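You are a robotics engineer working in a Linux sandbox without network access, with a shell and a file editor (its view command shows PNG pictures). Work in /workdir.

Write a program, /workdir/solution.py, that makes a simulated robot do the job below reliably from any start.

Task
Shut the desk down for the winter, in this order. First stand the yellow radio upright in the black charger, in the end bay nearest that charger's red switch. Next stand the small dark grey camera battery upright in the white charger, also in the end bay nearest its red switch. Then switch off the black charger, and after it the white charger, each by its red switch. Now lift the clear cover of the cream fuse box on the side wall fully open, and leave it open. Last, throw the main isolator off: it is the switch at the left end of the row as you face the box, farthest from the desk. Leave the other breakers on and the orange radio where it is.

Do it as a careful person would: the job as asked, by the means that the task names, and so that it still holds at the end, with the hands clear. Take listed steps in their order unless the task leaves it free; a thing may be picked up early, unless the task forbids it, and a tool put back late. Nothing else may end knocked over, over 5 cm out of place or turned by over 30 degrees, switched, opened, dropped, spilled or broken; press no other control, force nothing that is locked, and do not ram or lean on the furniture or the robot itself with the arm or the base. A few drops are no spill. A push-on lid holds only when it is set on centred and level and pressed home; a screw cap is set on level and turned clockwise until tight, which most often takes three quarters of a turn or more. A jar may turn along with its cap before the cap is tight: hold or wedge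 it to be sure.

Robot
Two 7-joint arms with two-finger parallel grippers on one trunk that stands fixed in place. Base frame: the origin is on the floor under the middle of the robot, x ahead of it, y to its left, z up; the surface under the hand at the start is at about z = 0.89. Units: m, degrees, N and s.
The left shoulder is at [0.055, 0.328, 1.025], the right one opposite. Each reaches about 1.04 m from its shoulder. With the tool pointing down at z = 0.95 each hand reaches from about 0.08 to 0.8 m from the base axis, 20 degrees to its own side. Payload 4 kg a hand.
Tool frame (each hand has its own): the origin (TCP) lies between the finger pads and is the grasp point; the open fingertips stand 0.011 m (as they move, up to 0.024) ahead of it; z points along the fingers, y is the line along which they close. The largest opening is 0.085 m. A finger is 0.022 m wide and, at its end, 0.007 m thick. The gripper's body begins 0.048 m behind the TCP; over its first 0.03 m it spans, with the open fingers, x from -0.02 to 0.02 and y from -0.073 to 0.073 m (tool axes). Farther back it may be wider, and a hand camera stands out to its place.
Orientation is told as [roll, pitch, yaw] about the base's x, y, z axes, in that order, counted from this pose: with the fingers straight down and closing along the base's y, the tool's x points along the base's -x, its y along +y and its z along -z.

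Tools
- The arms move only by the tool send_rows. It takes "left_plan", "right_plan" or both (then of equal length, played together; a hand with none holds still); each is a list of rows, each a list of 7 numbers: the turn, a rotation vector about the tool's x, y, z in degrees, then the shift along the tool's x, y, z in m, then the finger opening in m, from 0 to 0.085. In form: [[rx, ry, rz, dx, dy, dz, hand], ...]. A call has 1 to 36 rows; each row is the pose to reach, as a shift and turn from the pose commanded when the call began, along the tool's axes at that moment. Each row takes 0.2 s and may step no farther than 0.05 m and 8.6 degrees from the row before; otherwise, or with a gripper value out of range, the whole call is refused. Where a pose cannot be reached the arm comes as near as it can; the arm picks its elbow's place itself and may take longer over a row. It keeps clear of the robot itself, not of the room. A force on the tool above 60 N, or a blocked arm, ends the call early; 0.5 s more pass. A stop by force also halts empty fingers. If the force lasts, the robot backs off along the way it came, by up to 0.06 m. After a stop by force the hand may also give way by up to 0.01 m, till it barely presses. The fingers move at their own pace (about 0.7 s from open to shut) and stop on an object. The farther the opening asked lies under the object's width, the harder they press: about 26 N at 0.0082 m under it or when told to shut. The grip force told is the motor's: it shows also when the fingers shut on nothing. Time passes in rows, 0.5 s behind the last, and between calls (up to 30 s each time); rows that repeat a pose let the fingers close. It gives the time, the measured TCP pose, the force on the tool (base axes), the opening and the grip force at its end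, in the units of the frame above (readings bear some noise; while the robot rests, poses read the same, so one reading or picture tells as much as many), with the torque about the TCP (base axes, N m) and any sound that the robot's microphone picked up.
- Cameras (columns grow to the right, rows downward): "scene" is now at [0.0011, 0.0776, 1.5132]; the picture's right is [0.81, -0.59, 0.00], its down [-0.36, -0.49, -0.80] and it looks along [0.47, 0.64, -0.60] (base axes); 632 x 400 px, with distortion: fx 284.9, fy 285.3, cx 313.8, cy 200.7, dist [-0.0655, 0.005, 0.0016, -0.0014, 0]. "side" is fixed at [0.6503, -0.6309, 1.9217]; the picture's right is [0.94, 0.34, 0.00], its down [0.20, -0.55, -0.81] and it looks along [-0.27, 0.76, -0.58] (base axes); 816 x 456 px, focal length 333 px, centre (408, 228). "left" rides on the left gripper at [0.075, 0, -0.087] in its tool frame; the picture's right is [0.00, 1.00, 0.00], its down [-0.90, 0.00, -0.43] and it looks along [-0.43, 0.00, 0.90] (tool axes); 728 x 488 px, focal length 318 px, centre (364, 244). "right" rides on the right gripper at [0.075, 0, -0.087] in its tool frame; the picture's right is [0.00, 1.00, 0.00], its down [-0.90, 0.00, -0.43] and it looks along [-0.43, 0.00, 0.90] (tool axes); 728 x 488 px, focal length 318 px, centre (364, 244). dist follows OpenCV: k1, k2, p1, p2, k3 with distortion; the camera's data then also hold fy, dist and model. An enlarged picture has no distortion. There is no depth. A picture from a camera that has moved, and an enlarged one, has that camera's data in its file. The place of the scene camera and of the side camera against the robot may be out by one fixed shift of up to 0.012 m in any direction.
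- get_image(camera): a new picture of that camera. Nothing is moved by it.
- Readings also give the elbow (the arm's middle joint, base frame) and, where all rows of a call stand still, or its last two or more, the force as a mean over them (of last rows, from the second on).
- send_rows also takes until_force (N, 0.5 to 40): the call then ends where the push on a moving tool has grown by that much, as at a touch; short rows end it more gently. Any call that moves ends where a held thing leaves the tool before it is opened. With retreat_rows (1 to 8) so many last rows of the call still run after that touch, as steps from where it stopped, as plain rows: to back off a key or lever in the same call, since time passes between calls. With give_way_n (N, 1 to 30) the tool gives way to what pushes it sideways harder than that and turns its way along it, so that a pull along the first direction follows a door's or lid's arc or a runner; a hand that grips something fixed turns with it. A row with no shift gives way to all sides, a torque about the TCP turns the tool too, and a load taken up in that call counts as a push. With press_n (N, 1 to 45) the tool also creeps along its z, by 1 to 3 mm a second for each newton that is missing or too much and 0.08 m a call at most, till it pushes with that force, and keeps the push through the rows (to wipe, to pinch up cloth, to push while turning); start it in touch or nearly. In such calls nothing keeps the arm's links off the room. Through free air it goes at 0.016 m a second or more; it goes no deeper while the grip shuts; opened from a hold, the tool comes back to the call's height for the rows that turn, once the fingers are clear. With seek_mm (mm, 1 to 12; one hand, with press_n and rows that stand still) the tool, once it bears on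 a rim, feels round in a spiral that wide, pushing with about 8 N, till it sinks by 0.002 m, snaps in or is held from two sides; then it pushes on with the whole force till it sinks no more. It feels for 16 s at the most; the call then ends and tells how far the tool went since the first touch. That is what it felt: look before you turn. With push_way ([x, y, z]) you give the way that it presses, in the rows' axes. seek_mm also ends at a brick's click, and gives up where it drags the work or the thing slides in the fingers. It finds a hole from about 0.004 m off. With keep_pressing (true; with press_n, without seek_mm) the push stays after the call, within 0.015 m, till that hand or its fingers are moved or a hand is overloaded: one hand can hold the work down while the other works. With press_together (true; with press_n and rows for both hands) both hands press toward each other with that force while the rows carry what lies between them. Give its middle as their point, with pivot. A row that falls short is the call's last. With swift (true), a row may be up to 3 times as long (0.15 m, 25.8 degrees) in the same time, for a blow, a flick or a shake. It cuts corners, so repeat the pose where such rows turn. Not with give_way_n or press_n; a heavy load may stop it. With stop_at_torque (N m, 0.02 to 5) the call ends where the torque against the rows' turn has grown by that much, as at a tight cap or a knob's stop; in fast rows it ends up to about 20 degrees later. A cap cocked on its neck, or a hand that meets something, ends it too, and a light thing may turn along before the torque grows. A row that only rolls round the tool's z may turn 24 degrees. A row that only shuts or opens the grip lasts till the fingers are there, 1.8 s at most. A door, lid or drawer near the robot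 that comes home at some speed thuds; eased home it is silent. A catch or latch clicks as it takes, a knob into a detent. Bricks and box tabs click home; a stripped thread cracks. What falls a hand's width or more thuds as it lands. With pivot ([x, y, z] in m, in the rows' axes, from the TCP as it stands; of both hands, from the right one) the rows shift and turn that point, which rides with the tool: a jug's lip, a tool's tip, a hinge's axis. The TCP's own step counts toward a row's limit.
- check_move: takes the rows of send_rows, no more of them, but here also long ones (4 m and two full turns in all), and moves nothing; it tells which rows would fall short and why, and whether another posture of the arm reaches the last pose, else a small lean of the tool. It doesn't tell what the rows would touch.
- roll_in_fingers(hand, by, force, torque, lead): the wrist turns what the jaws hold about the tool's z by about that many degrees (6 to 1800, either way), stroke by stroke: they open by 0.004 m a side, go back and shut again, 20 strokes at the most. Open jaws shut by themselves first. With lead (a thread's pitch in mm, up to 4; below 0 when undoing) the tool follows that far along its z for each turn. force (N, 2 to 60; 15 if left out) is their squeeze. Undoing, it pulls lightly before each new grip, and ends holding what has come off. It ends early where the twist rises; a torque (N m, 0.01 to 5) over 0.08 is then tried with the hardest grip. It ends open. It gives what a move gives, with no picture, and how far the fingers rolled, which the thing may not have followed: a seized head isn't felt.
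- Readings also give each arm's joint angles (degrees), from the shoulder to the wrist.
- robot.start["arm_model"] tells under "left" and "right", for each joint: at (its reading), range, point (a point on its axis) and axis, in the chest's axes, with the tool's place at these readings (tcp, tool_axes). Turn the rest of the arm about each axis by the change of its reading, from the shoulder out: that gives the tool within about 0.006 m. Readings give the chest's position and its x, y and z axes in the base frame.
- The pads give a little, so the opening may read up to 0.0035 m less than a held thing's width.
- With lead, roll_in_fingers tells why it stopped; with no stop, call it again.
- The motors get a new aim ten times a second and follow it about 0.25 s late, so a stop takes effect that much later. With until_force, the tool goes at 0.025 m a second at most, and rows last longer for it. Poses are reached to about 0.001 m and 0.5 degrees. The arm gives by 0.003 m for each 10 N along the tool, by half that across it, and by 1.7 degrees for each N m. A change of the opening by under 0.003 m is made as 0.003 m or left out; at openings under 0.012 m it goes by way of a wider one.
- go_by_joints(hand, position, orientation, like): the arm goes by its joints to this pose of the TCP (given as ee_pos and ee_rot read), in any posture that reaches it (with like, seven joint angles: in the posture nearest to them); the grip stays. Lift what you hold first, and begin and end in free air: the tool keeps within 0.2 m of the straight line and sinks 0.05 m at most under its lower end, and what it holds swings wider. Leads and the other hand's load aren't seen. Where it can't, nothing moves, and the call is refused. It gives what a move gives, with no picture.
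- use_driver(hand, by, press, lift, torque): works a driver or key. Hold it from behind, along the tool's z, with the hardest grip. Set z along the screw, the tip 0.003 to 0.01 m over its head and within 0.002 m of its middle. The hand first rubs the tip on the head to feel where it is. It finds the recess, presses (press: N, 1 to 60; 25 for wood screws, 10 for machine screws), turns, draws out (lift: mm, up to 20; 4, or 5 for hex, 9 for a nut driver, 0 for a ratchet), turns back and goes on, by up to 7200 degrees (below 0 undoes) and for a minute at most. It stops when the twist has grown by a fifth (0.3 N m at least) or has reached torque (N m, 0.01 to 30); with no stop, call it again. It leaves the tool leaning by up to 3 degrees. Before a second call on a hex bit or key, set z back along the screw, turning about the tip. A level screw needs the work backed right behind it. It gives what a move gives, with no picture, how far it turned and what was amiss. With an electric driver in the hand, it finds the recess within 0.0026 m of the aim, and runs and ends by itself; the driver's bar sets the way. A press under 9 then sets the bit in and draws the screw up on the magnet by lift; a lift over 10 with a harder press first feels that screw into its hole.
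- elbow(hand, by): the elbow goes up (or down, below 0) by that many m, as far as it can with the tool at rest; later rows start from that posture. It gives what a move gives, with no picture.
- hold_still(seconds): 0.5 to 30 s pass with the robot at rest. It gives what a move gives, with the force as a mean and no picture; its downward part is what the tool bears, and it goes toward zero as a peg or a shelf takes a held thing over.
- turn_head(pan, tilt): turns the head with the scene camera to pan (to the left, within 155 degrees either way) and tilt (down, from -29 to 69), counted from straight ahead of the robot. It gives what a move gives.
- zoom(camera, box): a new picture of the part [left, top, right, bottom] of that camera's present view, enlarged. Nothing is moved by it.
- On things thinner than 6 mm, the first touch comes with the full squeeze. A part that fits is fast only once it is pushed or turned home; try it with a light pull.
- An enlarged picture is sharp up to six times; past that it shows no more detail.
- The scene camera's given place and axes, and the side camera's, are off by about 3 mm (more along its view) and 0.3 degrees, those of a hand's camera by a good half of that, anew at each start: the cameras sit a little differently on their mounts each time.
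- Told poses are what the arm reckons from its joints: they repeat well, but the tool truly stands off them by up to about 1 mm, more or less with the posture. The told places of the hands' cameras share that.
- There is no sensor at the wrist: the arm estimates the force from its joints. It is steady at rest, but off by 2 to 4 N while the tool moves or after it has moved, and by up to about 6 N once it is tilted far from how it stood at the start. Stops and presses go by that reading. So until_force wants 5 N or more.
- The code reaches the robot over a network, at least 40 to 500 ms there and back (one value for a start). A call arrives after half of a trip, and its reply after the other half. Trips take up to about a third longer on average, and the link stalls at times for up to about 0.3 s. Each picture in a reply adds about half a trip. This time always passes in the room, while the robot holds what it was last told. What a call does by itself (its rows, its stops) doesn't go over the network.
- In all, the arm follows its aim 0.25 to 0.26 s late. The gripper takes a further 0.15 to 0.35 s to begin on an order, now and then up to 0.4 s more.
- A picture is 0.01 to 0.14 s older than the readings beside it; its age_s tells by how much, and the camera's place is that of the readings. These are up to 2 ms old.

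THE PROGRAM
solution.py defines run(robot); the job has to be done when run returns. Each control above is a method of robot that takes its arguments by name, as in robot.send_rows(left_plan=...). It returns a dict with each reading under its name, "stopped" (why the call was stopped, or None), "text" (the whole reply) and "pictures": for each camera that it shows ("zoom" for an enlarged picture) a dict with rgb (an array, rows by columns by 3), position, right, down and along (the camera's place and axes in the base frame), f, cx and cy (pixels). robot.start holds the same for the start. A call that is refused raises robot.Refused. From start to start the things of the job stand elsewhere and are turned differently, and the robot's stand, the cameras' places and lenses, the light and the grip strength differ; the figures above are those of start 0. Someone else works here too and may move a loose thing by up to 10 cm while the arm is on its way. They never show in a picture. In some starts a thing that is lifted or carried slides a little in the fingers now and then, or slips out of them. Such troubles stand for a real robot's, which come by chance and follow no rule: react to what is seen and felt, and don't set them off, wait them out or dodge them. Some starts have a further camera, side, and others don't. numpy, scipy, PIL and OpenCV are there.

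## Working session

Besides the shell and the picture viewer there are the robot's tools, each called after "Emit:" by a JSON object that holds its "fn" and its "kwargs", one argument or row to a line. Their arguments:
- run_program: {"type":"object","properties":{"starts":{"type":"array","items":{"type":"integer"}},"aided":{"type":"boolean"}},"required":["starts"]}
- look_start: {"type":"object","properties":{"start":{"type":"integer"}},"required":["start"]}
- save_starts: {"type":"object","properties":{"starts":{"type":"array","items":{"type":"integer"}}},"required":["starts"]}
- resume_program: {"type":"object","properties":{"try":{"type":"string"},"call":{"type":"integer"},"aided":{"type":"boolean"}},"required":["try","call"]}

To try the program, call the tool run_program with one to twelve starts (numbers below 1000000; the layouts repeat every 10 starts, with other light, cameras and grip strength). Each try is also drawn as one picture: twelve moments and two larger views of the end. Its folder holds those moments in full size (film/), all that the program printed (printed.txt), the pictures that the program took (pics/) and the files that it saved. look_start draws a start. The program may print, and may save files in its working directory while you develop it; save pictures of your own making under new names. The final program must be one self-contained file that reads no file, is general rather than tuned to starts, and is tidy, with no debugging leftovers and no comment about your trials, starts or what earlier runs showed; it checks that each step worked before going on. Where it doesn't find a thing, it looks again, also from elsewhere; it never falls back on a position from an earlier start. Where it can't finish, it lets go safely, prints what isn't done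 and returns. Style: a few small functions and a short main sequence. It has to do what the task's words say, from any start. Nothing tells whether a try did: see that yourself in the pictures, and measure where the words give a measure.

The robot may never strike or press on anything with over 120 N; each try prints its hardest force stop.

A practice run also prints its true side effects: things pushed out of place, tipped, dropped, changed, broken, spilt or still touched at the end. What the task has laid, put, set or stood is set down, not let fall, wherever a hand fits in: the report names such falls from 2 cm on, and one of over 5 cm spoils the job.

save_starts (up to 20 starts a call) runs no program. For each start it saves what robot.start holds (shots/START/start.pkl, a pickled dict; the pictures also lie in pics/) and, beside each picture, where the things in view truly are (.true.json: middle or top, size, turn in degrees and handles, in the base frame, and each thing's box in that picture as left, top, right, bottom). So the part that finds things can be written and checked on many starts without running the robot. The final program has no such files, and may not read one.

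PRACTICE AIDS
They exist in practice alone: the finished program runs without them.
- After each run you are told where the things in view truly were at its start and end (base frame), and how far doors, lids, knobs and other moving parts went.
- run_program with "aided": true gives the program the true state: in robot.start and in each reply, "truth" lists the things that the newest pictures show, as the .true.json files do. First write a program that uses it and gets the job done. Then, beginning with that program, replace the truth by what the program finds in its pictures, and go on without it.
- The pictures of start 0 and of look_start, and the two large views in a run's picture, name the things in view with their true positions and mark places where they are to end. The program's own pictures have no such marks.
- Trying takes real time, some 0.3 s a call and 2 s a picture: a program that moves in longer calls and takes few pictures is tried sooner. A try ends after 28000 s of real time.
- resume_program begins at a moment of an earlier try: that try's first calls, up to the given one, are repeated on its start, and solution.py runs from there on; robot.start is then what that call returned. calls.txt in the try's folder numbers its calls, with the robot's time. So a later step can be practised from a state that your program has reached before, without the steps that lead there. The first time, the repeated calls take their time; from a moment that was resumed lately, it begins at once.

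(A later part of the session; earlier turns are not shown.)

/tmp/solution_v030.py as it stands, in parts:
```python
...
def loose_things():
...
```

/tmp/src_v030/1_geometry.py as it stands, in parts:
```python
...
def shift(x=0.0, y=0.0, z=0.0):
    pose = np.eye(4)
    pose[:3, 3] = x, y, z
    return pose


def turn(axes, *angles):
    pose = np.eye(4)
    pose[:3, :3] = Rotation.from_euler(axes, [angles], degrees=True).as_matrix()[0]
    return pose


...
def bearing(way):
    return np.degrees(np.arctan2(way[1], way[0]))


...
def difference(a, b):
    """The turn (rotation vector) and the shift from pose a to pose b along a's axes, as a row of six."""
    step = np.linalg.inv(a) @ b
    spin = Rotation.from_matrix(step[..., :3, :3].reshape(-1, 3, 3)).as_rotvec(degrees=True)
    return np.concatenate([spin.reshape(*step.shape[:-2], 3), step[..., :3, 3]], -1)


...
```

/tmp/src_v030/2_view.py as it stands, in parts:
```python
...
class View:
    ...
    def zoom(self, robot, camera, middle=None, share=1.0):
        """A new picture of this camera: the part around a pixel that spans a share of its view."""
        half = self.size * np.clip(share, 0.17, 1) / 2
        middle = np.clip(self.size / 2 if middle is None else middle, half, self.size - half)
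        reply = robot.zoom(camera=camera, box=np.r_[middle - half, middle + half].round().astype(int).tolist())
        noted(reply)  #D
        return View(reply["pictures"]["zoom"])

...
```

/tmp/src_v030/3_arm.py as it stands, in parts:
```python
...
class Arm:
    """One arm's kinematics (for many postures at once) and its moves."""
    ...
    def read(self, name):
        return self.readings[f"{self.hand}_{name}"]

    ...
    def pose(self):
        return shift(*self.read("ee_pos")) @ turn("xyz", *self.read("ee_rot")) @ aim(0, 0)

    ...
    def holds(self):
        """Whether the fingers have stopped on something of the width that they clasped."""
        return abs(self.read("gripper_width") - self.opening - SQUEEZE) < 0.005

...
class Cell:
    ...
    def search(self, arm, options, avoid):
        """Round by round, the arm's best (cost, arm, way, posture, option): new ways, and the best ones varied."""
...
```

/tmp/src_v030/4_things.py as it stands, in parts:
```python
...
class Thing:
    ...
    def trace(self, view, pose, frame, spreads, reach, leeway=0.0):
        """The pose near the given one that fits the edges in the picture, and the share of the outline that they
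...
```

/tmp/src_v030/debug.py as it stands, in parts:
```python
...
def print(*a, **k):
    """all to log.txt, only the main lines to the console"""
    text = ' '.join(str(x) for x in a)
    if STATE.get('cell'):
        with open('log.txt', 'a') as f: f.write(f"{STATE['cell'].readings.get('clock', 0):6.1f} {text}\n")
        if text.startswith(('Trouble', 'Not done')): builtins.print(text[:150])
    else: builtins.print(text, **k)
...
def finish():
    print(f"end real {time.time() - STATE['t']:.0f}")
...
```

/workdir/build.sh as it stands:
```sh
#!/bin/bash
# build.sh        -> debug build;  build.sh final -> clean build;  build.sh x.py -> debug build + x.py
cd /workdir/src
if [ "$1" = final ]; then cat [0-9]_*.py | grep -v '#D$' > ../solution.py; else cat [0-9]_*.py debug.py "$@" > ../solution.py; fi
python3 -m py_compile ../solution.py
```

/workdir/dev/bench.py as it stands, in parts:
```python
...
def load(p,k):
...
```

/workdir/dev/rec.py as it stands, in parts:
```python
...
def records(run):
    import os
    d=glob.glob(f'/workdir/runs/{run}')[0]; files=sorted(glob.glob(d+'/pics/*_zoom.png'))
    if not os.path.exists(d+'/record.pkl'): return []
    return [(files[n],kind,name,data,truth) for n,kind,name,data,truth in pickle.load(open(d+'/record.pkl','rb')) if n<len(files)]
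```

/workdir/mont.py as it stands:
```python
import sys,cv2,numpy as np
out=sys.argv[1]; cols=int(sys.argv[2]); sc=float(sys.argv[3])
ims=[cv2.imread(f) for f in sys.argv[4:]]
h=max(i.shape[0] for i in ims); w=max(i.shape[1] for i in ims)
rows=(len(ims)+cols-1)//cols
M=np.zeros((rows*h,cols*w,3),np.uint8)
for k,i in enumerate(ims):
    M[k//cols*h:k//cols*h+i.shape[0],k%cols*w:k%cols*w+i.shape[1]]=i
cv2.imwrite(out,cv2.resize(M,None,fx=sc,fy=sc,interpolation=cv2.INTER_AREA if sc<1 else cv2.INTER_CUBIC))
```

View /workdir/v/m.png

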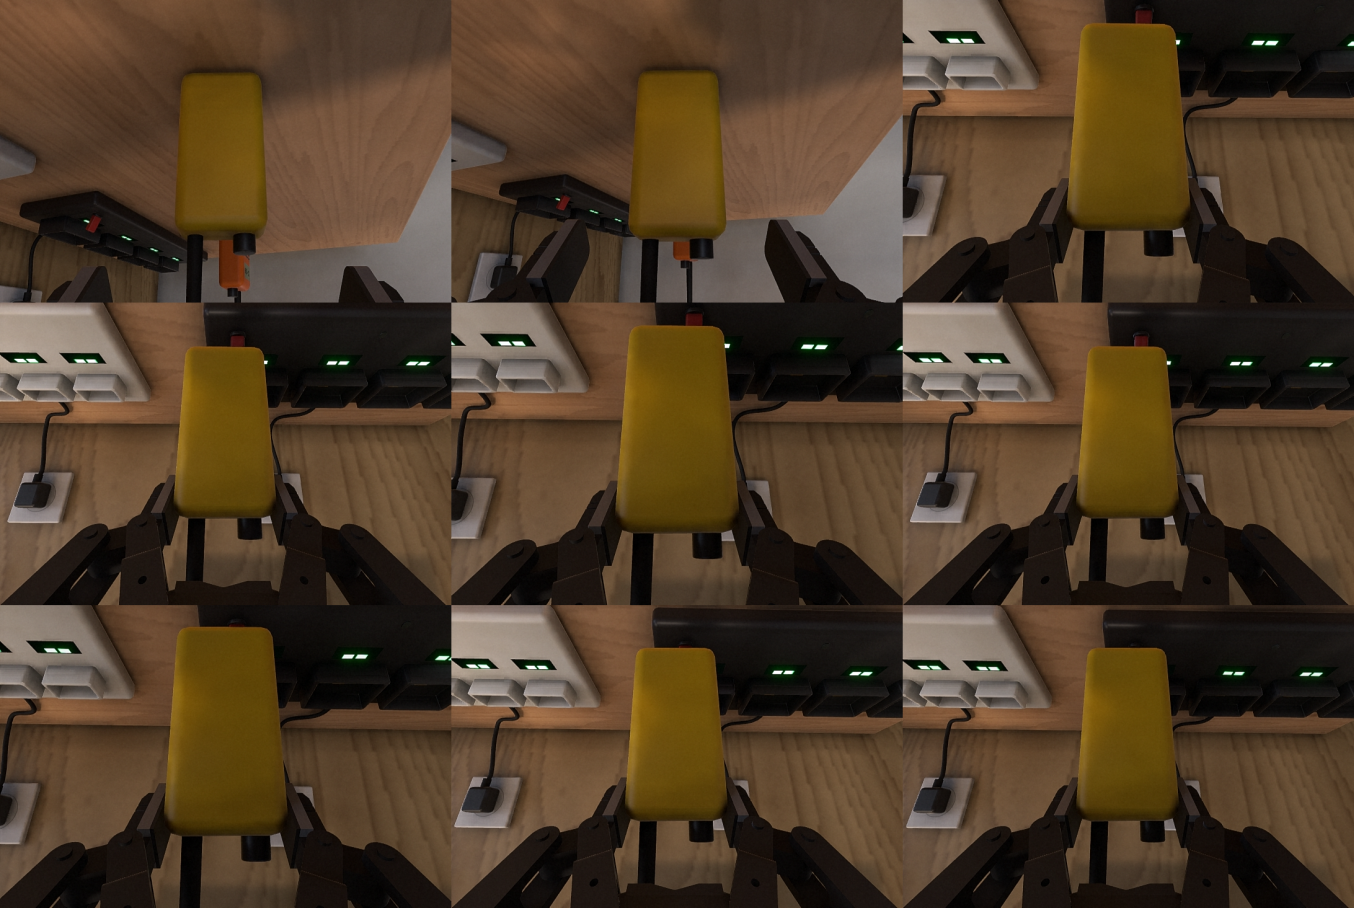

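```bash
cd /workdir/runs/030_start208/pics && for n in 044 050 057 063 069 075 081 087 093; do cut -c1-140 ${n}_zoom.json; echo; done; cd /workdir && cat > src/t_ins.py <<'EOF'


_send = Arm.send
def send(self, poses, pace=0.035, **limits):
    stopped = _send(self, poses, pace, **limits)
    print("      send", limits, "->", (stopped or "")[:110], "| miss", ((self.pose[:3, 3] - poses[-1][:3, 3]) * 1000).round(1), "F", self.read("contact_force"), "q", self.read("joint angles"))
    if "until_force" in limits: print("        text", self.readings["text"][:400].replace("\n", " "))
    return stopped
Arm.send = send
_dock = dock
def dock(cell, thing, charger):
    try: _dock(cell, thing, charger)
    except Trouble as e: print("Trouble", e)
    finish(); raise SystemExit
EOF
./build.sh t_ins.py
```

```text
{"position": [0.5049, 0.5081, 1.0721], "right": [-0.0094, 1.0, -0.0034], "down": [0.3322, 0.0064, 0.9432], "along": [0.9431, 0.0076, -0.3323

{"position": [0.5053, 0.5082, 1.0741], "right": [-0.0096, 0.9999, -0.0083], "down": [0.341, 0.0111, 0.94], "along": [0.94, 0.0062, -0.3411],

{"position": [0.5055, 0.5097, 1.0731], "right": [-0.0094, 0.9999, -0.0153], "down": [0.3387, 0.0176, 0.9407], "along": [0.9408, 0.0036, -0.3

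{"position": [0.5041, 0.5109, 1.0726], "right": [-0.0114, 0.9996, -0.025], "down": [0.3386, 0.0274, 0.9405], "along": [0.9408, 0.0022, -0.33

{"position": [0.5041, 0.5119, 1.0733], "right": [-0.0112, 0.9998, -0.019], "down": [0.3469, 0.0217, 0.9377], "along": [0.9379, 0.0039, -0.34

{"position": [0.5026, 0.511, 1.0736], "right": [-0.0172, 0.9998, -0.0098], "down": [0.3519, 0.0152, 0.9359], "along": [0.9359, 0.0127, -0.35

{"position": [0.5023, 0.5119, 1.0734], "right": [-0.015, 0.9999, -0.0092], "down": [0.3535, 0.014, 0.9354], "along": [0.9353, 0.0108, -0.353

{"position": [0.5001, 0.5132, 1.0732], "right": [-0.0147, 0.9999, -0.0109], "down": [0.3569, 0.0154, 0.934], "along": [0.934, 0.0099, -0.357

{"position": [0.4994, 0.513, 1.0728], "right": [-0.0176, 0.9998, -0.0066], "down": [0.3635, 0.0126, 0.9315], "along": [0.9314, 0.014, -0.363
```

Emit:
{"fn": "run_program", "kwargs": {
  "starts": [208],
  "aided": true
}}

```text
start 208: the program ran to its end; ended at 92 s after 43 calls; force stops 0; side effects: none; picture: runs/031_start208/film.png
truly, at the start (base frame, m): beach radio middle [0.405, 0.372, 0.982], turned 161.0 degrees; radio charger slot four top [0.698, 0.543, 0.915], turned -90.0 degrees; camera battery middle [0.564, 0.22, 0.911], turned -159.0 degrees; camera battery charger slot four top [0.698, 0.177, 0.915], turned -90.0 degrees; camera battery charger switch middle [0.639, 0.166, 0.922], turned to 50.0 degrees (shut 0.0, open 50.0); fuse box cover middle [0.1, 0.925, 1.407], turned to -0.0 degrees (shut 0.0, open 100.0); fuse box main breaker middle [-0.016, 0.941, 1.431], turned to 28.0 degrees (shut -28.0, open 28.0); small pot for sun cream middle [0.488, -0.28, 0.923], turned 61.0 degrees; brass token middle [0.412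, -0.42, 0.895], turned -91.0 degrees; brass token middle [0.449, -0.42, 0.895], turned -88.0 degrees; brass token middle [0.413, -0.456, 0.895], turned -89.0 degrees; brass token middle [0.485, -0.42, 0.895], turned -94.0 degrees; brass token middle [0.449, -0.456, 0.895], turned -87.0 degrees; rubber stamp middle [0.388, -0.15, 0.929], turned -90.0 degrees; brass token middle [0.413, -0.492, 0.895], turned -88.0 degrees; brass token middle [0.484, -0.457, 0.895], turned -89.0 degrees
truly, at the end (base frame, m): beach radio middle [0.698, 0.543, 1.007], turned 90.0 degrees; radio charger slot four top [0.698, 0.543, 0.915], turned -90.0 degrees; camera battery middle [0.564, 0.22, 0.911], turned -159.0 degrees; camera battery charger slot four top [0.698, 0.177, 0.915], turned -90.0 degrees; radio charger switch middle [0.639, 0.52, 0.922], turned to 50.0 degrees (shut 0.0, open 50.0); camera battery charger switch middle [0.639, 0.166, 0.922], turned to 50.0 degrees (shut 0.0, open 50.0); fuse box cover middle [0.1, 0.925, 1.407], turned to -0.0 degrees (shut 0.0, open 100.0); beach radio middle [0.478, 0.62, 0.982], turned -95.0 degrees; radio charger middle [0.678, 0.67, 0.911], turned -90.0 degrees; radio charger plug middle [0.838, 0.6, 1.03], turned -90.0 degrees; radio charger cord middle [0.803, 0.619, 0.922]; camera battery charger middle [0.678, 0.27, 0.911], turned -90.0 degrees; keys drawer of the desk middle [0.467, 0.612, 0.743], slid to 0.0 (shut 0.0, open 0.42); camera battery charger cord middle [0.803, 0.218, 0.922]; camera battery charger plug middle [0.838, 0.2, 1.03], turned -90.0 degrees; coin middle [0.412, -0.578, 0.895], turned -90.0 degrees
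truly, parts that move: camera battery charger switch turns from 0 (shut) to 50 (open) degrees: 50 at the start, 50 to 50 on the way, 50 at the end; fuse box cover turns from 0 (shut) to 100 (open) degrees: -0 at the start, -0 to -0 on the way, -0 at the end; fuse box main breaker turns from -28 (shut) to 28 (open) degrees: 28 at the start, 28 to 28 on the way, 28 at the end; fuse box sockets breaker turns from -28 (shut) to 28 (open) degrees: 28 at the start, 28 to 28 on the way, 28 at the end; fuse box lights breaker turns from -28 (shut) to 28 (open) degrees: 28 at the start, 28 to 28 on the way, 28 at the end; radio charger switch turns from 0 (shut) to 50 (open) degrees: 50 at the start, 50 to 50 on the way, 50 at the end; desk bell plunger slides from 0 (shut) to 3 (open) mm: -0 at the start, -0 to -0 on the way, -0 at the end; first aid cabinet door turns from 0 (shut) to 105 (open) degrees: 0 at the start, 0 to 0 on the way, 0 at the end
```

```bash
cd /workdir && cut -c1-420 runs/031_start208/log.txt | tail -32
```

```text
  47.6       send {} ->  | miss [ 0.1 -1.  -0. ] F [-0.4, 3.0, 0.1] q [-49.9, 16.3, -69.9, 76.1, 36.0, 83.3, 125.2]
  47.6    black charger: found of 16 [0.6994 0.5426 0.9153] yaw 90.2 tilt 0.0
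  47.6    orange radio: score 0.97 [0.4790 0.6196 0.8900] yaw 85.6 tilt 0.0 [0.97, 0.97, 0.62]
  47.6       = black charger err [ 1.4 -0.6  0.3] yaw 0.2 now 50.0
  47.6       = yellow radio err [-2.3  2.7  0. ] yaw -0.2 tilt 0.0/0 foot 0.89
  47.6    plan left e0 cost 1.0 own 0.0/0.0 of 8
  53.8       send {} ->  | miss [ 0.1  0.7 -0.4] F [0.2, 2.3, -0.4] q [-110.1, -4.1, -28.7, 81.7, -2.0, 101.7, 126.1]
  53.8    plan left e1 cost 5.3 own 1.8/1.8 of 26
  59.6       send {} ->  | miss [-0.4 -1.4  2. ] F [-1.1, 1.3, 0.4] q [-5.6, 21.5, -65.5, 110.1, 49.8, 98.3, 35.4]
  59.6    yellow radio: score 0.71 [0.4057 0.3726 0.8900] yaw 161.8 tilt 0.0 [0.71, 0.7]
  59.6       = yellow radio err [ 0.8 -0.5  0. ] yaw 0.3 tilt 0.0/0 foot 0.89
  62.1       send {} ->  | miss [-0.7  1.1  0. ] F [-2.7, -0.1, -0.5] q [-10.9, 24.7, -63.7, 116.1, 55.1, 91.9, 33.5]
  62.1    yellow radio: score 0.70 [0.4062 0.3728 0.8900] yaw 161.4 tilt 0.0 [0.7, 0.7]
  62.1       = yellow radio err [ 1.1 -0.9  0. ] yaw 0.5 tilt 0.0/0 foot 0.89
  64.5       send {} ->  | miss [ 0.2 -0.2 -0.1] F [-1.3, -0.1, 0.4] q [-13.5, 27.4, -61.0, 120.4, 60.1, 86.9, 31.4]
  71.2       send {} ->  | miss [-0.7 -0.6  0.3] F [2.6, 2.5, -2.4] q [-77.6, 48.4, -93.1, 102.5, 73.4, 44.1, 144.1]
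  71.2       = yellow radio err [ 0.8 -0.2  1.6] yaw 0.5 tilt 0.3/0 foot 0.969
  71.2    held 0.95
  71.2       = yellow radio err [ 2.3 -0.1 -0.2] yaw 0.5 tilt 0.1/0 foot 0.969
  71.2    black charger: found of 8 [0.7007 0.5426 0.9145] yaw 90.2 tilt 0.0
  71.2       = black charger err [ 2.8 -0.7 -0.5] yaw 0.2 now 50.0
  74.5       send {} ->  | miss [ 1.2 -0.9 -0.5] F [2.1, 2.7, -1.4] q [-67.8, 55.4, -85.9, 89.7, 74.7, 45.1, 152.0]
  78.2       send {'until_force': 7} -> stopped in row 13 (left hand): the force on the tool changed by as much as was asked; the commanded pose now l | miss [-0.   0.2  7.1] F [-0.1, 2.4, 0.3] q [-67.6, 56.4, -82.8, 92.8, 79.0, 41.6, 147.5]
  78.2         text clock: 78.2 left_ee_pos: [0.6916, 0.5426, 1.0079] left_ee_rot: [0.1, -45.0, 0.3] left_contact_force: [-0.1, 2.4, 0.3] left_moment: [-0.11, -0.03, 0.06] left_gripper_width: 0.056 left_grip_force: 32.1 left_joint angles: [-67.6, 56.4, -82.8, 92.8, 79.0, 41.6, 147.5] left_elbow: [0.1822, 0.6553, 1.2631] right_ee_pos: [0.1194, -0.5998, 1.2] right_ee_rot: [0.1, -0.2, 0.0] right_contact_force: [-1.0, 0.
  78.2    seated -0.9 F [-0.1, 2.4, 0.3] off [ 0.1  0.2  0.1 -0.3  0.4 -0.9] side 0
  78.2       = in bay [0. 0.] yaw 0.0 tilt 0 foot 0.915
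  83.4       send {} ->  | miss [ 0.  -0.3 -0.1] F [1.4, 2.3, -1.1] q [-71.5, 50.8, -93.1, 86.3, 67.1, 52.3, 157.1]
  83.4    plan left e0 cost 2.9 own 0.4/0.4 of 9
  88.1       send {} ->  | miss [ 0.4  0.4 -0.2] F [1.4, 0.9, 0.4] q [-62.4, 50.0, -88.1, 78.5, 58.0, 72.3, 161.7]
  91.1    black charger: 2 lamps, err 0.0 [0.6996 0.5421 0.9145] yaw 90.0 tilt 0.0
  91.1    display 199 [0.0032 0.0089 0.    ]
  91.1 end real 270
```

```bash
cd /workdir && cat > solution.py <<'EOF'
def show(r):
    print({k: r.get(k) for k in ("clock", "stopped", "left_ee_pos", "left_ee_rot", "left_contact_force", "left_moment", "left_gripper_width", "left_joint angles", "left_elbow")})
def run(robot):
    show(robot.start)
    r = robot.get_image(camera="left")
    for t in r["truth"]:
        if t["name"] in ("beach radio", "radio charger slot four"): print({k: t[k] for k in t if k in ("name", "centre", "top", "yaw", "tilt", "foot_top_z")})
    robot.turn_head(pan=35, tilt=30)
    robot.zoom(camera="scene", box=[230, 130, 400, 270])
EOF
```

```text
(no output)
```

Emit:
{"fn": "resume_program", "kwargs": {
  "try": "runs/030_start208",
  "call": 37,
  "aided": true
}}

```text
start 208: the program ran to its end; ended at 82 s after 3 calls; force stops 0; side effects: flat radio is still touched; picture: runs/032_start208/film.png
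truly, at the start (base frame, m): beach radio middle [0.405, 0.372, 0.982], turned 161.0 degrees; radio charger slot four top [0.698, 0.543, 0.915], turned -90.0 degrees; camera battery middle [0.564, 0.22, 0.911], turned -159.0 degrees; camera battery charger slot four top [0.698, 0.177, 0.915], turned -90.0 degrees; camera battery charger switch middle [0.639, 0.166, 0.922], turned to 50.0 degrees (shut 0.0, open 50.0); fuse box cover middle [0.1, 0.925, 1.407], turned to -0.0 degrees (shut 0.0, open 100.0); fuse box main breaker middle [-0.016, 0.941, 1.431], turned to 28.0 degrees (shut -28.0, open 28.0); small pot for sun cream middle [0.488, -0.28, 0.923], turned 61.0 degrees; brass token middle [0.412, -0.42, 0.895], turned -91.0 degrees; brass token middle [0.449, -0.42, 0.895], turned -88.0 degrees; brass token middle [0.413, -0.456, 0.895], turned -89.0 degrees; brass token middle [0.485, -0.42, 0.895], turned -94.0 degrees; brass token middle [0.449, -0.456, 0.895], turned -87.0 degrees; rubber stamp middle [0.388, -0.15, 0.929], turned -90.0 degrees; brass token middle [0.413, -0.492, 0.895], turned -88.0 degrees; brass token middle [0.484, -0.457, 0.895], turned -89.0 degrees
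truly, at the end (base frame, m): beach radio middle [0.699, 0.543, 1.007], turned 89.0 degrees; radio charger slot four top [0.698, 0.543, 0.915], turned -90.0 degrees; camera battery middle [0.564, 0.22, 0.911], turned -159.0 degrees; camera battery charger slot four top [0.698, 0.177, 0.915], turned -90.0 degrees; radio charger switch middle [0.639, 0.52, 0.922], turned to 50.0 degrees (shut 0.0, open 50.0); camera battery charger switch middle [0.639, 0.166, 0.922], turned to 50.0 degrees (shut 0.0, open 50.0); fuse box cover middle [0.1, 0.925, 1.407], turned to -0.0 degrees (shut 0.0, open 100.0); radio charger plug middle [0.838, 0.6, 1.03], turned -90.0 degrees; radio charger cord middle [0.803, 0.619, 0.922]; radio charger middle [0.678, 0.67, 0.911], turned -90.0 degrees; beach radio middle [0.478, 0.62, 0.982], turned -95.0 degrees; camera battery charger middle [0.678, 0.27, 0.911], turned -90.0 degrees; camera battery charger cord middle [0.803, 0.218, 0.922]; camera battery charger plug middle [0.838, 0.2, 1.03], turned -90.0 degrees; keys drawer of the desk middle [0.467, 0.612, 0.743], slid to 0.0 (shut 0.0, open 0.42); coin middle [0.412, -0.578, 0.895], turned -90.0 degrees
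truly, parts that move: camera battery charger switch turns from 0 (shut) to 50 (open) degrees: 50 at the start, 50 to 50 on the way, 50 at the end; fuse box cover turns from 0 (shut) to 100 (open) degrees: -0 at the start, -0 to -0 on the way, -0 at the end; fuse box main breaker turns from -28 (shut) to 28 (open) degrees: 28 at the start, 28 to 28 on the way, 28 at the end; fuse box sockets breaker turns from -28 (shut) to 28 (open) degrees: 28 at the start, 28 to 28 on the way, 28 at the end; fuse box lights breaker turns from -28 (shut) to 28 (open) degrees: 28 at the start, 28 to 28 on the way, 28 at the end; first aid cabinet door turns from 0 (shut) to 105 (open) degrees: 0 at the start, 0 to 0 on the way, 0 at the end; lantern switch turns from 0 (shut) to 50 (open) degrees: -0 at the start, -0 to -0 on the way, -0 at the end; keys drawer of the desk slides from 0 (shut) to 420 (open) mm: 0 at the start, 0 to 0 on the way, 0 at the end
{'clock': 79.0, 'stopped': "stopped in row 8 (left hand): the force on the tool changed by as much as was asked; the commanded pose now lies on the row's line, as far along as the tool got", 'left_ee_pos': [0.6962, 0.5422, 1.0237], 'left_ee_rot': [0.4, -45.5, -0.4], 'left_contact_force': [0.1, 2.4, -0.1], 'left_moment': [-0.22, -0.01, 0.03], 'left_gripper_width': 0.0564, 'left_joint angles': [-67.4, 56.9, -85.3, 91.0, 78.5, 44.1, 149.4], 'left_elbow': [0.1842, 0.6569, 1.2598]}
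{'name': 'beach radio', 'centre': [0.699, 0.543, 1.007], 'yaw': 89.0, 'tilt': 0, 'foot_top_z': [0.915, 1.099]}
{'name': 'radio charger slot four', 'top': [0.698, 0.543, 0.915], 'yaw': -90.0}
{'name': 'beach radio', 'centre': [0.478, 0.62, 0.982], 'yaw': -95.0, 'tilt': 0, 'foot_top_z': [0.89, 1.074]}
```

```bash
cd /workdir && ls runs/031_start208/pics | grep png | tail -8 | tr '\n' ' '; python3 - <<'EOF'
import glob,re
import numpy as np
out=[]
for f in sorted(glob.glob('runs/*/log.txt')):
    L=open(f).read().split('\n')
    for i,l in enumerate(L):
        if re.search(r'\s+held \d',l) and 'err [' in L[i-1]:
            g=lambda s:np.array(re.search(r'err \[(.*?)\]',s).group(1).split(),float)
            a=g(L[i-1]); b=g(L[i+1]) if 'err [' in L[i+1] else None
            out.append((f[5:17],L[i-1].split('=')[1].split('err')[0].strip(),a,b,l.split()[-1],L[i-1].split('tilt')[-1].split()[0]))
print(len(out))
for o in out:
    if np.abs(o[2]).max()>3.5: print(*o)
EOF
```

```text
027_zoom.png 031_zoom.png 036_zoom.png 038_zoom.png 043_zoom.png 044_zoom.png 048_zoom.png 055_zoom.png 136
014_start50/ battery [ 0.6 -0.   4.9] [-3.  -0.4 -3.6] 0.94 0.3/0
016_start70/ yellow radio [ 3.9 -1.6  0.2] [ 4.4 -1.1 -0.4] 0.56 2.1/1
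017_start61/ yellow radio [17.3  0.2 24.3] [-6.8  2.7 -0.6] 0.86 0.2/5
017_start62/ battery [-0.1  0.2  4.4] [ 2.3 -0.  -1.2] 0.96 0.1/0
017_start80/ yellow radio [4.7 0.  1.5] [ 4.8 -0.1  1.4] 0.95 0.5/1
018_start68/ yellow radio [ 4.1 -0.8  6.6] [ 6.4 -1.3 -0.7] 0.81 0.1/2
018_start90/ yellow radio [ 1.3 -0.1  6.7] [ 0.7 -1.4  0.7] 0.95 0.1/1
018_start91/ battery [-1.6 -0.1  5.6] [-1.9 -2.1  0.5] 0.75 0.1/2
020_start90/ yellow radio [-1.   0.1  4.1] [-1.9  1.   1. ] 0.92 0.2/0
020_start95/ yellow radio [ 0.7 -0.7  4.9] [ 1.9 -1.4 -1.6] 0.96 0.0/1
021_start100 yellow radio [-0.4 -3.8  0.5] [-3.1 -2.7 -0.3] 0.90 0.1/1
021_start100 yellow radio [-6.2 -0.7 -0.7] [-3.4  2.  -1.3] 0.93 0.4/1
021_start100 battery [-4.  -0.1  0.2] [-3.   2.7 -0.8] 0.91 0.1/0
021_start102 yellow radio [-3.7 -0.3  1.5] [-6.7 -0.9 -3.3] 0.93 0.2/1
021_start102 yellow radio [-6.5  0.4 -2.4] [-5.5 -0.6 -2. ] 0.96 0.2/1
021_start102 yellow radio [-4.7 -1.8 -2.2] [-4.9 -1.1 -2.4] 0.97 0.5/1
021_start102 yellow radio [-4.7 -0.4 -2.2] [-4.7 -0.2 -1.8] 0.97 0.3/1
021_start102 yellow radio [-5.1 -0.1 -1.8] [-4.9 -0.1 -2.1] 0.96 0.5/1
021_start102 yellow radio [-5.1 -0.8 -2.3] [-4.6 -0.4 -2.8] 0.94 0.6/1
021_start102 yellow radio [-3.8  0.1 -0.9] [-5.8  0.5 -2.6] 0.95 0.2/0
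021_start102 yellow radio [-5.9  0.2 -3. ] [-6.  -0.6 -2.5] 0.93 0.2/0
021_start102 yellow radio [-5.1 -0.7 -2.5] [-5.5 -0.3 -2.9] 0.97 0.3/1
021_start102 yellow radio [-6.3  0.2 -2.8] [-6.8  0.  -2.9] 0.95 1.0/1
021_start102 yellow radio [-6.1  0.3 -1.3] [-6.3 -0.1 -3.1] 0.98 1.5/1
021_start102 yellow radio [-7.2 -0.4 -3.6] [-6.7 -0.5 -3.1] 0.95 1.1/0
021_start102 yellow radio [-5.4 -0.6 -2.1] [-5.9 -0.1 -3.1] 0.93 0.0/0
021_start102 yellow radio [-6.   0.2 -0.7] [-5.9 -0.7 -2.5] 0.97 0.7/1
021_start103 yellow radio [ 4.2 -0.6 -0.3] [1.6 0.3 0.4] 0.95 0.1/0
022_start102 yellow radio [ 4.6  0.5 -2.6] [ 5.4  0.8 -1.9] 0.97 2.5/4
022_start102 battery [-4.4 -0.6 -1.3] [13.8 -0.4 -5.2] 0.78 0.3/7
022_start104 yellow radio [ 0.7 -4.9 -0.3] [ 1.3 -2.3  1.4] 0.98 0.3/0
022_start104 yellow radio [-3.6 -0.1 -0.1] [-1.5 -1.   1.8] 0.98 0.4/0
022_start106 yellow radio [ 4.3 -1.9  0.4] [-1.2 -1.6 -1.5] 0.87 89.7/90
022_start106 battery [ 3.7 -2.7 -0.2] [ 3.6 -2.3  0.7] 0.97 1.5/1
024_start114 yellow radio [ 3.8 -0.4 -1.2] [ 4.1 -0.2 -1. ] 0.90 2.0/1
024_start114 yellow radio [ 4.5 -1.  -2.3] [ 4.8 -0.8 -1.9] 0.95 2.9/1
024_start114 yellow radio [ 4.8 -0.1 -1.2] [ 4.8  0.4 -0.9] 0.93 3.2/2
024_start114 yellow radio [ 4.8  1.3 -0.4] [ 3.2  0.2 -1.5] 0.93 3.7/2
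```

```bash
cd /workdir && python3 mont.py v/m.png 2 0.8 runs/030_start208/pics/043_zoom.png runs/031_start208/pics/043_zoom.png runs/030_start208/pics/049_zoom.png runs/030_start208/pics/092_zoom.png; cat dev/replay.py | head -60; cat dev/rec.py
```

```text
exec(open('/workdir/dev/rec.py').read())
# replay all finds: prints misses (thing in view by truth) and errors
def rows(run):
    th={t.name:t for t in loose_things()}; seen=set()
    for f,kind,name,data,truth in records(run):
        if kind!='find' or (f,name) in seen: continue
        seen.add((f,name)); v=pic(f); t=th[name]; t.pose=data[0]; buf=io.StringIO()
        with contextlib.redirect_stdout(buf): ok=t.find(v)
        sc=float(buf.getvalue().split('score ')[1].split()[0]) if 'score' in buf.getvalue() else 0
        n=int(f.split('start')[1].split('/')[0]); O=place(room(n),[.478,.52,.982])
        c=[u for u in truth if u['name']==('camera battery' if name=='battery' else 'beach radio') and (name=='battery' or (dist(u['centre'],O)<.02)==(name=='orange radio'))]
        px=v.pixels(np.array(c[0]['centre'])) if c else None
        inside=c and (px>25).all() and (px<v.size-25).all()
        tag=f.split('/')[3][:3]+'_'+str(n)+'/'+f.split('/')[-1][:3]
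        hand=v.origin[2]<1.4
        if ok and c:
            e=(place(t.pose,[0,0,.021 if name=='battery' else .092])-c[0]['centre'])*1000; y=(bearing(t.pose[:3,1])-c[0]['yaw']+90)%180-90
            yield tag,name,'ok' if np.linalg.norm(e)<25 and abs(y)<15 and (t.pose[2,2]>.9)==(c[0].get('tilt',0)<20) else 'WRONG',hand,sc,e,y
        elif ok: yield tag,name,'FALSE',hand,sc,None,None
        elif inside: yield tag,name,'miss',hand,sc,None,None
        else: yield tag,name,'none',hand,sc,None,None
if __name__=='__main__':
    A=[r for run in sys.argv[1:] for d in sorted(glob.glob('/workdir/runs/'+run)) for r in rows(d.split('/')[-1])]
    for name in('yellow radio','orange radio','battery'):
        for hand in(False,True):
            B=[r for r in A if r[1]==name and r[3]==hand]; ok=[r for r in B if r[2]=='ok']
            if ok: print(name,'hand' if hand else 'head',len(ok),'ok; min score',np.sort([r[4] for r in ok])[:3],'max none',max([r[4] for r in B if r[2]=='none']+[0]),'err rms',np.sqrt(np.mean([r[5]**2 for r in ok],0)).round(1),'yaw max',np.abs([r[6] for r in ok]).max().round(1))
            bad=[f'{r[0]} {r[2]} {r[4]}' for r in B if r[2] not in('ok','none')]
            if bad: print('    ',name,'hand' if hand else 'head','; '.join(bad[:14]),len(bad))
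exec(open('/workdir/dev/sim.py').read())
def records(run):
    import os
    d=glob.glob(f'/workdir/runs/{run}')[0]; files=sorted(glob.glob(d+'/pics/*_zoom.png'))
    if not os.path.exists(d+'/record.pkl'): return []
    return [(files[n],kind,name,data,truth) for n,kind,name,data,truth in pickle.load(open(d+'/record.pkl','rb')) if n<len(files)]
```

View /workdir/v/m.png

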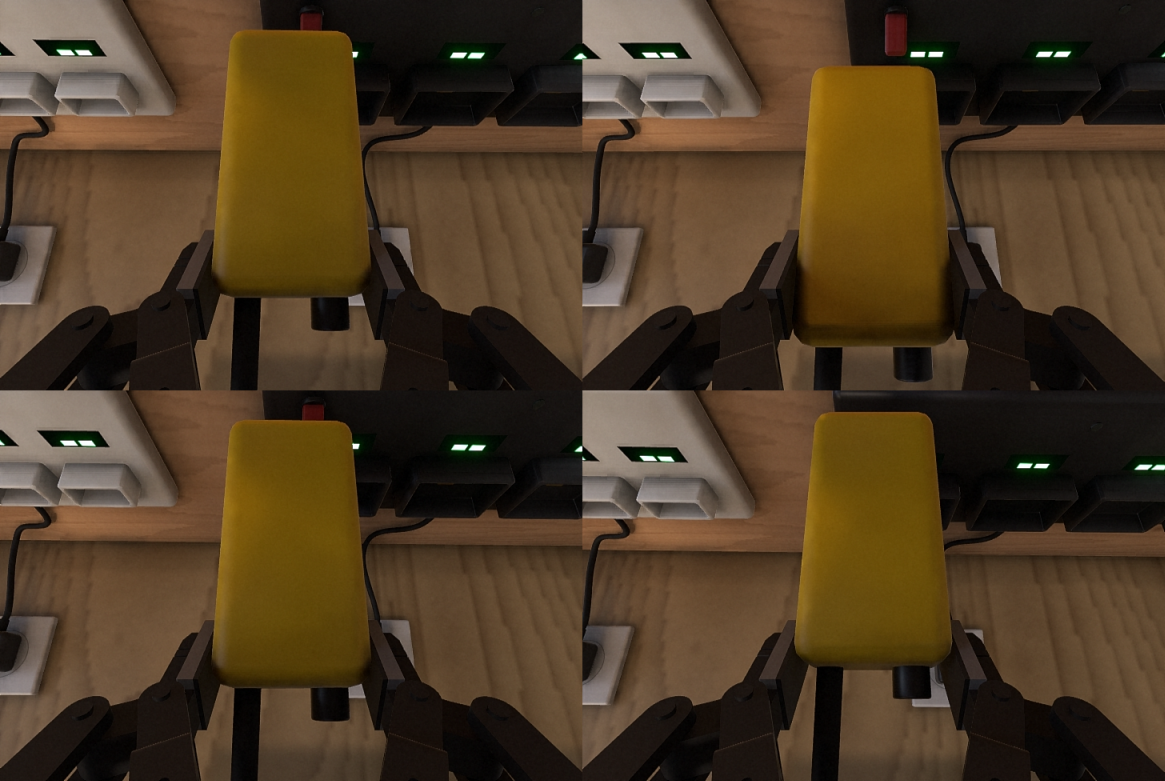

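```bash
cd /workdir && cp /tmp/solution_v030.py solution.py && ./build.sh && cat dev/sim.py | head -30 && cat > dev/h1.py <<'EOF'
exec(open('/workdir/dev/rec.py').read())
import os
things={t.name:t for t in loose_things()}
S=[]
for d in sorted(glob.glob('/workdir/runs/0[1-3]*')):
    run=d.split('/')[-1]
    try: R=records(run)
    except Exception as e: continue
    for f,kind,name,data,truth in R:
        if kind!='held' or not truth: continue
        c=[u for u in truth if u['name']==('camera battery' if name=='battery' else 'beach radio')]
        if not c: continue
        pose,tool=data[:2]
        u=min(c,key=lambda u:dist(u['centre'],pose[:3,3]))
        S.append((f,name,pose,tool,u))
pickle.dump(S,open('/workdir/dev/held.pkl','wb'))
from collections import Counter
print(len(S),Counter((s[1],s[4].get('tilt')) for s in S))
print(S[0][4])
EOF
cd dev && python3 h1.py
```

```text
exec(open('/workdir/dev/off.py').read())
import time,io,contextlib
STANDS={0:(0,0,0),4:(0,0,0),2:(-.1,-.1,0),5:(-.1,-.1,0),8:(0,-.1,0),3:(-.25,.15,45),6:(-.25,.15,45),7:(-.25,.15,45),9:(-.25,.15,45),1:(-.25,.05,45)}
def room(n): x,y,a=STANDS[n%10]; return np.linalg.inv(shift(x,y)@turn('z',a))
class Kin:
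    """kinematic stand-in for the robot"""
    def __init__(s,n): s.start=pickle.load(open(f'/workdir/shots/{n}/start.pkl','rb'))
    def send_rows(s,**k):
        out={'stopped':None,'text':''}
        for arm in s.cell.arms:
            rows=k.get(arm.hand+'_plan')
            if rows:
                q=arm.posture[None]; p0=arm.pose
                for r in rows: q,_=arm.track(q,moved(p0,np.array(r[:6],float))[None])
                p=arm.forward(q)[0][0]@np.linalg.inv(aim(0,0))
                out.update({arm.hand+'_joint angles':np.degrees(q[0]),arm.hand+'_ee_pos':p[:3,3],arm.hand+'_ee_rot':Rotation.from_matrix(p[:3,:3]).as_euler('xyz',degrees=True),arm.hand+'_gripper_width':rows[-1][6]})
        return out
def world(n,jitter=None):
    r=Kin(n); yel,ora,bat=loose_things(); black,white=chargers(); cell=Cell(r,[yel,ora,bat,black,white]); r.cell=cell; R=room(n); T=truth(n)
    cell.rest()
    black.pose=R@shift(.698,.443,.915); white.pose=R@shift(.698,.077,.915); ora.pose=R@shift(.478,.52,.89)@turn('z',-90)
    o=ora.pose[:2,3]; ts=T['beach radio']
    for t in ts:
        if np.linalg.norm(np.array(t['centre'][:2])-o)<.02: ora.pose=true_pose(t)
        else: yel.pose=true_pose(t)
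    bat.pose=true_pose(T['camera battery'][0]) if 'camera battery' in T else R@shift(.45,.2,.89)
    cell.room=keep_out(black,white)
    return cell,yel,ora,bat,black,white,R
136 Counter({('yellow radio', 0): 49, ('yellow radio', 1): 33, ('battery', 0): 29, ('battery', 1): 13, ('yellow radio', 2): 3, ('yellow radio', 4): 2, ('battery', 90): 2, ('yellow radio', 5): 1, ('battery', 2): 1, ('yellow radio', 89): 1, ('battery', 7): 1, ('yellow radio', 90): 1})
{'name': 'beach radio', 'centre': [0.624, 0.412, 1.043], 'size': [0.056, 0.034, 0.184], 'yaw': -93.0, 'tilt': 0, 'foot_top_z': [0.951, 1.135]}
```

```bash
cd /workdir/dev && cat > h2.py <<'EOF'
exec(open('/workdir/dev/rec.py').read())
things={t.name:t for t in loose_things()}
S=pickle.load(open('/workdir/dev/held.pkl','rb'))
def v0(t,view,pose,tool): return t.trace(view,pose,tool,[0,.3,0,.003,.002,.003],.007)
def multi(tilt,pos=.003,n=4,pen=.03,again=None):
    def f(t,view,pose,tool):
        fits=[t.trace(view,shift(z=-s)@pose,tool,[0,tilt,0,pos,.002,pos],.007) for s in np.linspace(0,.75*t.holds[2],n)]
        k=int(np.argmax([s-pen*i/(n-1) for i,(p,s) in enumerate(fits)]))
        return t.trace(view,fits[k][0],tool,[0,again,0,pos,.002,pos],.004) if again else fits[k]
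    return f
V={'v0':v0,'m.3':multi(.3),'m1':multi(1),'m3':multi(3),'m1a':multi(1,again=1),'m3a':multi(3,.006,again=1)}
if __name__=='__main__':
  name=sys.argv[1]; t=things[name]; half=.021 if name=='battery' else .092
  use=[s for s in S if s[1]==name and s[4]['tilt']==0 and abs(s[2][2,2])>.99][:30]
  views=[pic(s[0]) for s in use]
  rng=np.random.default_rng(0)
  for key in sys.argv[2:]:
    for sl,th in ((0,0),(.45,0),(.7,0),(.2,3),(.45,6),(.45,-6)):
        E=[]
        for (f,_,pose,tool,u),view in zip(use,views):
            T=shift(*u['centre'])@turn('z',bearing(pose[:3,0]))@shift(z=-half)
            P=shift(z=sl*t.holds[2])@tool@turn('y',-th)@np.linalg.inv(tool)@T
            p,share=V[key](t,view,P,tool); d=difference(T,p)
            E.append([*np.abs(d[3:])*1000,np.hypot(*d[:2]),share])
        E=np.array(E)
        print(f'{name[:3]} {key:4s} slide {sl*t.holds[2]*1000:4.0f} tilt {th:2d}: rms',np.sqrt((E[:,:4]**2).mean(0)).round(1),'max',E[:,:4].max(0).round(1),'share min',E[:,4].min().round(2),flush=True)
EOF
export OMP_NUM_THREADS=1; (timeout 570 python3 h2.py 'yellow radio' v0 m.3 m1 m3 m3a > /tmp/a.txt 2>&1 & timeout 570 python3 h2.py battery v0 m.3 m1 m3 m3a > /tmp/b.txt 2>&1; wait); cat /tmp/a.txt /tmp/b.txt
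```

```text
yel v0   slide    0 tilt  0: rms [3.3 1.  1.5 0.1] max [6.3 2.1 3.2 0.3] share min 0.87
yel v0   slide   16 tilt  0: rms [ 3.4  1.  17.3  0.1] max [ 7.   2.2 20.   0.3] share min 0.47
yel v0   slide   25 tilt  0: rms [ 3.9  1.  21.9  0.1] max [10.   2.2 32.6  0.2] share min 0.45
yel v0   slide    7 tilt  3: rms [3.9 1.  7.  2.7] max [ 7.   2.2 16.6  3.1] share min 0.63
yel v0   slide   16 tilt  6: rms [ 6.1  1.  16.5  5.9] max [11.3  2.3 19.8  6.1] share min 0.55
yel v0   slide   16 tilt -6: rms [ 4.7  1.1 15.5  5.8] max [ 9.9  2.3 23.   5.9] share min 0.43
yel m.3  slide    0 tilt  0: rms [3.3 1.  1.5 0.1] max [6.3 2.1 3.2 0.3] share min 0.87
yel m.3  slide   16 tilt  0: rms [3.3 1.  1.5 0.1] max [6.3 2.1 3.2 0.3] share min 0.88
yel m.3  slide   25 tilt  0: rms [3.3 1.  1.5 0.1] max [6.3 2.1 3.2 0.3] share min 0.88
yel m.3  slide    7 tilt  3: rms [3.6 1.  1.3 2.6] max [7.  2.  2.7 3. ] share min 0.87
yel m.3  slide   16 tilt  6: rms [4.2 1.  1.6 5.5] max [8.9 2.1 3.1 5.9] share min 0.84
yel m.3  slide   16 tilt -6: rms [4.  1.1 1.7 5.5] max [6.8 2.3 3.  6. ] share min 0.88
yel m1   slide    0 tilt  0: rms [3.4 1.  1.6 0.7] max [6.5 2.2 3.4 1.9] share min 0.88
yel m1   slide   16 tilt  0: rms [3.2 1.  1.5 0.7] max [6.6 2.2 3.1 1.3] share min 0.88
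yel m1   slide   25 tilt  0: rms [3.2 1.  1.5 0.7] max [6.6 2.2 3.1 1.3] share min 0.88
yel m1   slide    7 tilt  3: rms [3.4 1.  1.3 1.3] max [6.5 2.1 2.6 2.8] share min 0.87
yel m1   slide   16 tilt  6: rms [3.4 1.  1.4 2.5] max [7.3 2.1 2.5 5.6] share min 0.86
yel m1   slide   16 tilt -6: rms [3.3 1.1 1.6 2.5] max [6.  2.2 3.2 5.8] share min 0.9
yel m3   slide    0 tilt  0: rms [3.3 1.  1.5 1.2] max [6.4 2.2 3.2 4. ] share min 0.88
yel m3   slide   16 tilt  0: rms [3.3 1.  1.5 1.2] max [6.6 2.2 3.2 3.9] share min 0.88
yel m3   slide   25 tilt  0: rms [3.2 1.  1.5 1.2] max [6.6 2.2 3.2 3.9] share min 0.88
yel m3   slide    7 tilt  3: rms [3.1 1.  1.4 1.2] max [5.9 2.1 2.8 3.3] share min 0.88
yel m3   slide   16 tilt  6: rms [3.1 1.  1.3 1.2] max [6.1 2.2 2.5 3.4] share min 0.88
yel m3   slide   16 tilt -6: rms [3.4 1.  1.6 1.6] max [6.6 2.1 3.3 6. ] share min 0.88
yel m3a  slide    0 tilt  0: rms [3.2 1.  1.6 1.5] max [6.2 2.1 3.2 6.3] share min 0.88
yel m3a  slide   16 tilt  0: rms [3.2 1.  1.6 1.5] max [6.3 2.2 3.2 6.4] share min 0.88
yel m3a  slide   25 tilt  0: rms [3.2 1.  1.6 1.5] max [6.3 2.2 3.2 6.4] share min 0.88
yel m3a  slide    7 tilt  3: rms [3.2 1.  1.6 1.9] max [6.2 2.2 3.1 7.2] share min 0.88
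yel m3a  slide   16 tilt  6: rms [3.2 1.  1.6 1.9] max [6.2 2.2 3.1 7. ] share min 0.88
yel m3a  slide   16 tilt -6: rms [3.3 1.  1.6 1.7] max [6.1 2.1 3.2 7.3] share min 0.88
bat v0   slide    0 tilt  0: rms [2.3 1.7 1.7 0.3] max [4.8 3.7 3.8 0.6] share min 0.57
bat v0   slide    6 tilt  0: rms [2.4 1.7 3.7 0.2] max [4.7 3.8 9.3 0.5] share min 0.5
bat v0   slide   10 tilt  0: rms [3.7 1.7 8.9 0.1] max [ 7.1  4.2 14.8  0.3] share min 0.38
bat v0   slide    3 tilt  3: rms [2.5 1.7 2.3 2. ] max [5.1 4.2 5.9 3.1] share min 0.45
bat v0   slide    6 tilt  6: rms [3.4 1.8 6.3 5.7] max [ 8.1  4.8 10.2  6.2] share min 0.42
bat v0   slide    6 tilt -6: rms [2.1 1.6 1.7 5.7] max [5.  3.7 4.  6.1] share min 0.76
bat m.3  slide    0 tilt  0: rms [2.4 1.7 1.7 0.4] max [4.8 3.7 3.8 1.9] share min 0.85
bat m.3  slide    6 tilt  0: rms [2.4 1.7 1.7 0.5] max [4.8 3.7 3.8 2.3] share min 0.85
bat m.3  slide   10 tilt  0: rms [2.4 1.7 1.7 0.5] max [4.8 3.7 3.8 2.3] share min 0.85
bat m.3  slide    3 tilt  3: rms [2.6 1.7 1.7 1.9] max [5.1 3.7 3.8 3. ] share min 0.84
bat m.3  slide    6 tilt  6: rms [3.2 1.8 2.2 5.1] max [5.9 4.8 5.5 6.3] share min 0.61
bat m.3  slide    6 tilt -6: rms [2.  1.6 1.7 5.3] max [5.  3.7 4.  6.1] share min 0.81
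bat m1   slide    0 tilt  0: rms [2.3 1.7 1.7 1.3] max [4.7 3.7 3.8 3.4] share min 0.85
bat m1   slide    6 tilt  0: rms [2.3 1.7 1.7 1.4] max [4.7 3.7 3.8 3.1] share min 0.85
bat m1   slide   10 tilt  0: rms [2.3 1.7 1.7 1.3] max [4.7 3.7 3.8 3.1] share min 0.85
bat m1   slide    3 tilt  3: rms [2.4 1.7 1.7 1.2] max [4.8 3.7 3.8 3.1] share min 0.82
bat m1   slide    6 tilt  6: rms [2.8 1.8 2.  3.4] max [5.4 4.4 5.6 9.4] share min 0.69
bat m1   slide    6 tilt -6: rms [2.  1.6 1.7 3.7] max [4.8 3.7 4.  6.4] share min 0.81
bat m3   slide    0 tilt  0: rms [2.7 1.7 1.7 3. ] max [ 7.7  3.7  3.7 11. ] share min 0.85
bat m3   slide    6 tilt  0: rms [2.4 1.7 1.7 2.4] max [4.9 3.7 3.8 7.7] share min 0.86
bat m3   slide   10 tilt  0: rms [2.8 1.7 1.8 3.3] max [ 8.2  3.6  4.3 12.5] share min 0.6
bat m3   slide    3 tilt  3: rms [2.8 1.7 1.7 3.4] max [ 7.9  3.7  3.8 11.7] share min 0.86
bat m3   slide    6 tilt  6: rms [2.6 1.7 2.  3. ] max [ 4.9  3.7  5.8 10.5] share min 0.75
bat m3   slide    6 tilt -6: rms [2.2 1.6 1.7 3. ] max [4.6 3.7 3.7 7.1] share min 0.84
bat m3a  slide    0 tilt  0: rms [2.4 1.6 1.7 2.5] max [4.9 3.7 3.8 7.9] share min 0.84
bat m3a  slide    6 tilt  0: rms [2.4 1.7 1.7 2.4] max [4.9 3.7 3.8 7.3] share min 0.82
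bat m3a  slide   10 tilt  0: rms [2.4 1.7 1.7 2.4] max [4.9 3.7 3.8 7.3] share min 0.82
bat m3a  slide    3 tilt  3: rms [2.8 1.7 1.7 3.2] max [ 8.3  3.7  3.8 11.3] share min 0.89
bat m3a  slide    6 tilt  6: rms [2.5 1.7 1.9 3.3] max [ 4.9  3.8  5.4 11.2] share min 0.76
bat m3a  slide    6 tilt -6: rms [2.2 1.6 1.7 3. ] max [4.7 3.7 3.8 8.7] share min 0.86
```

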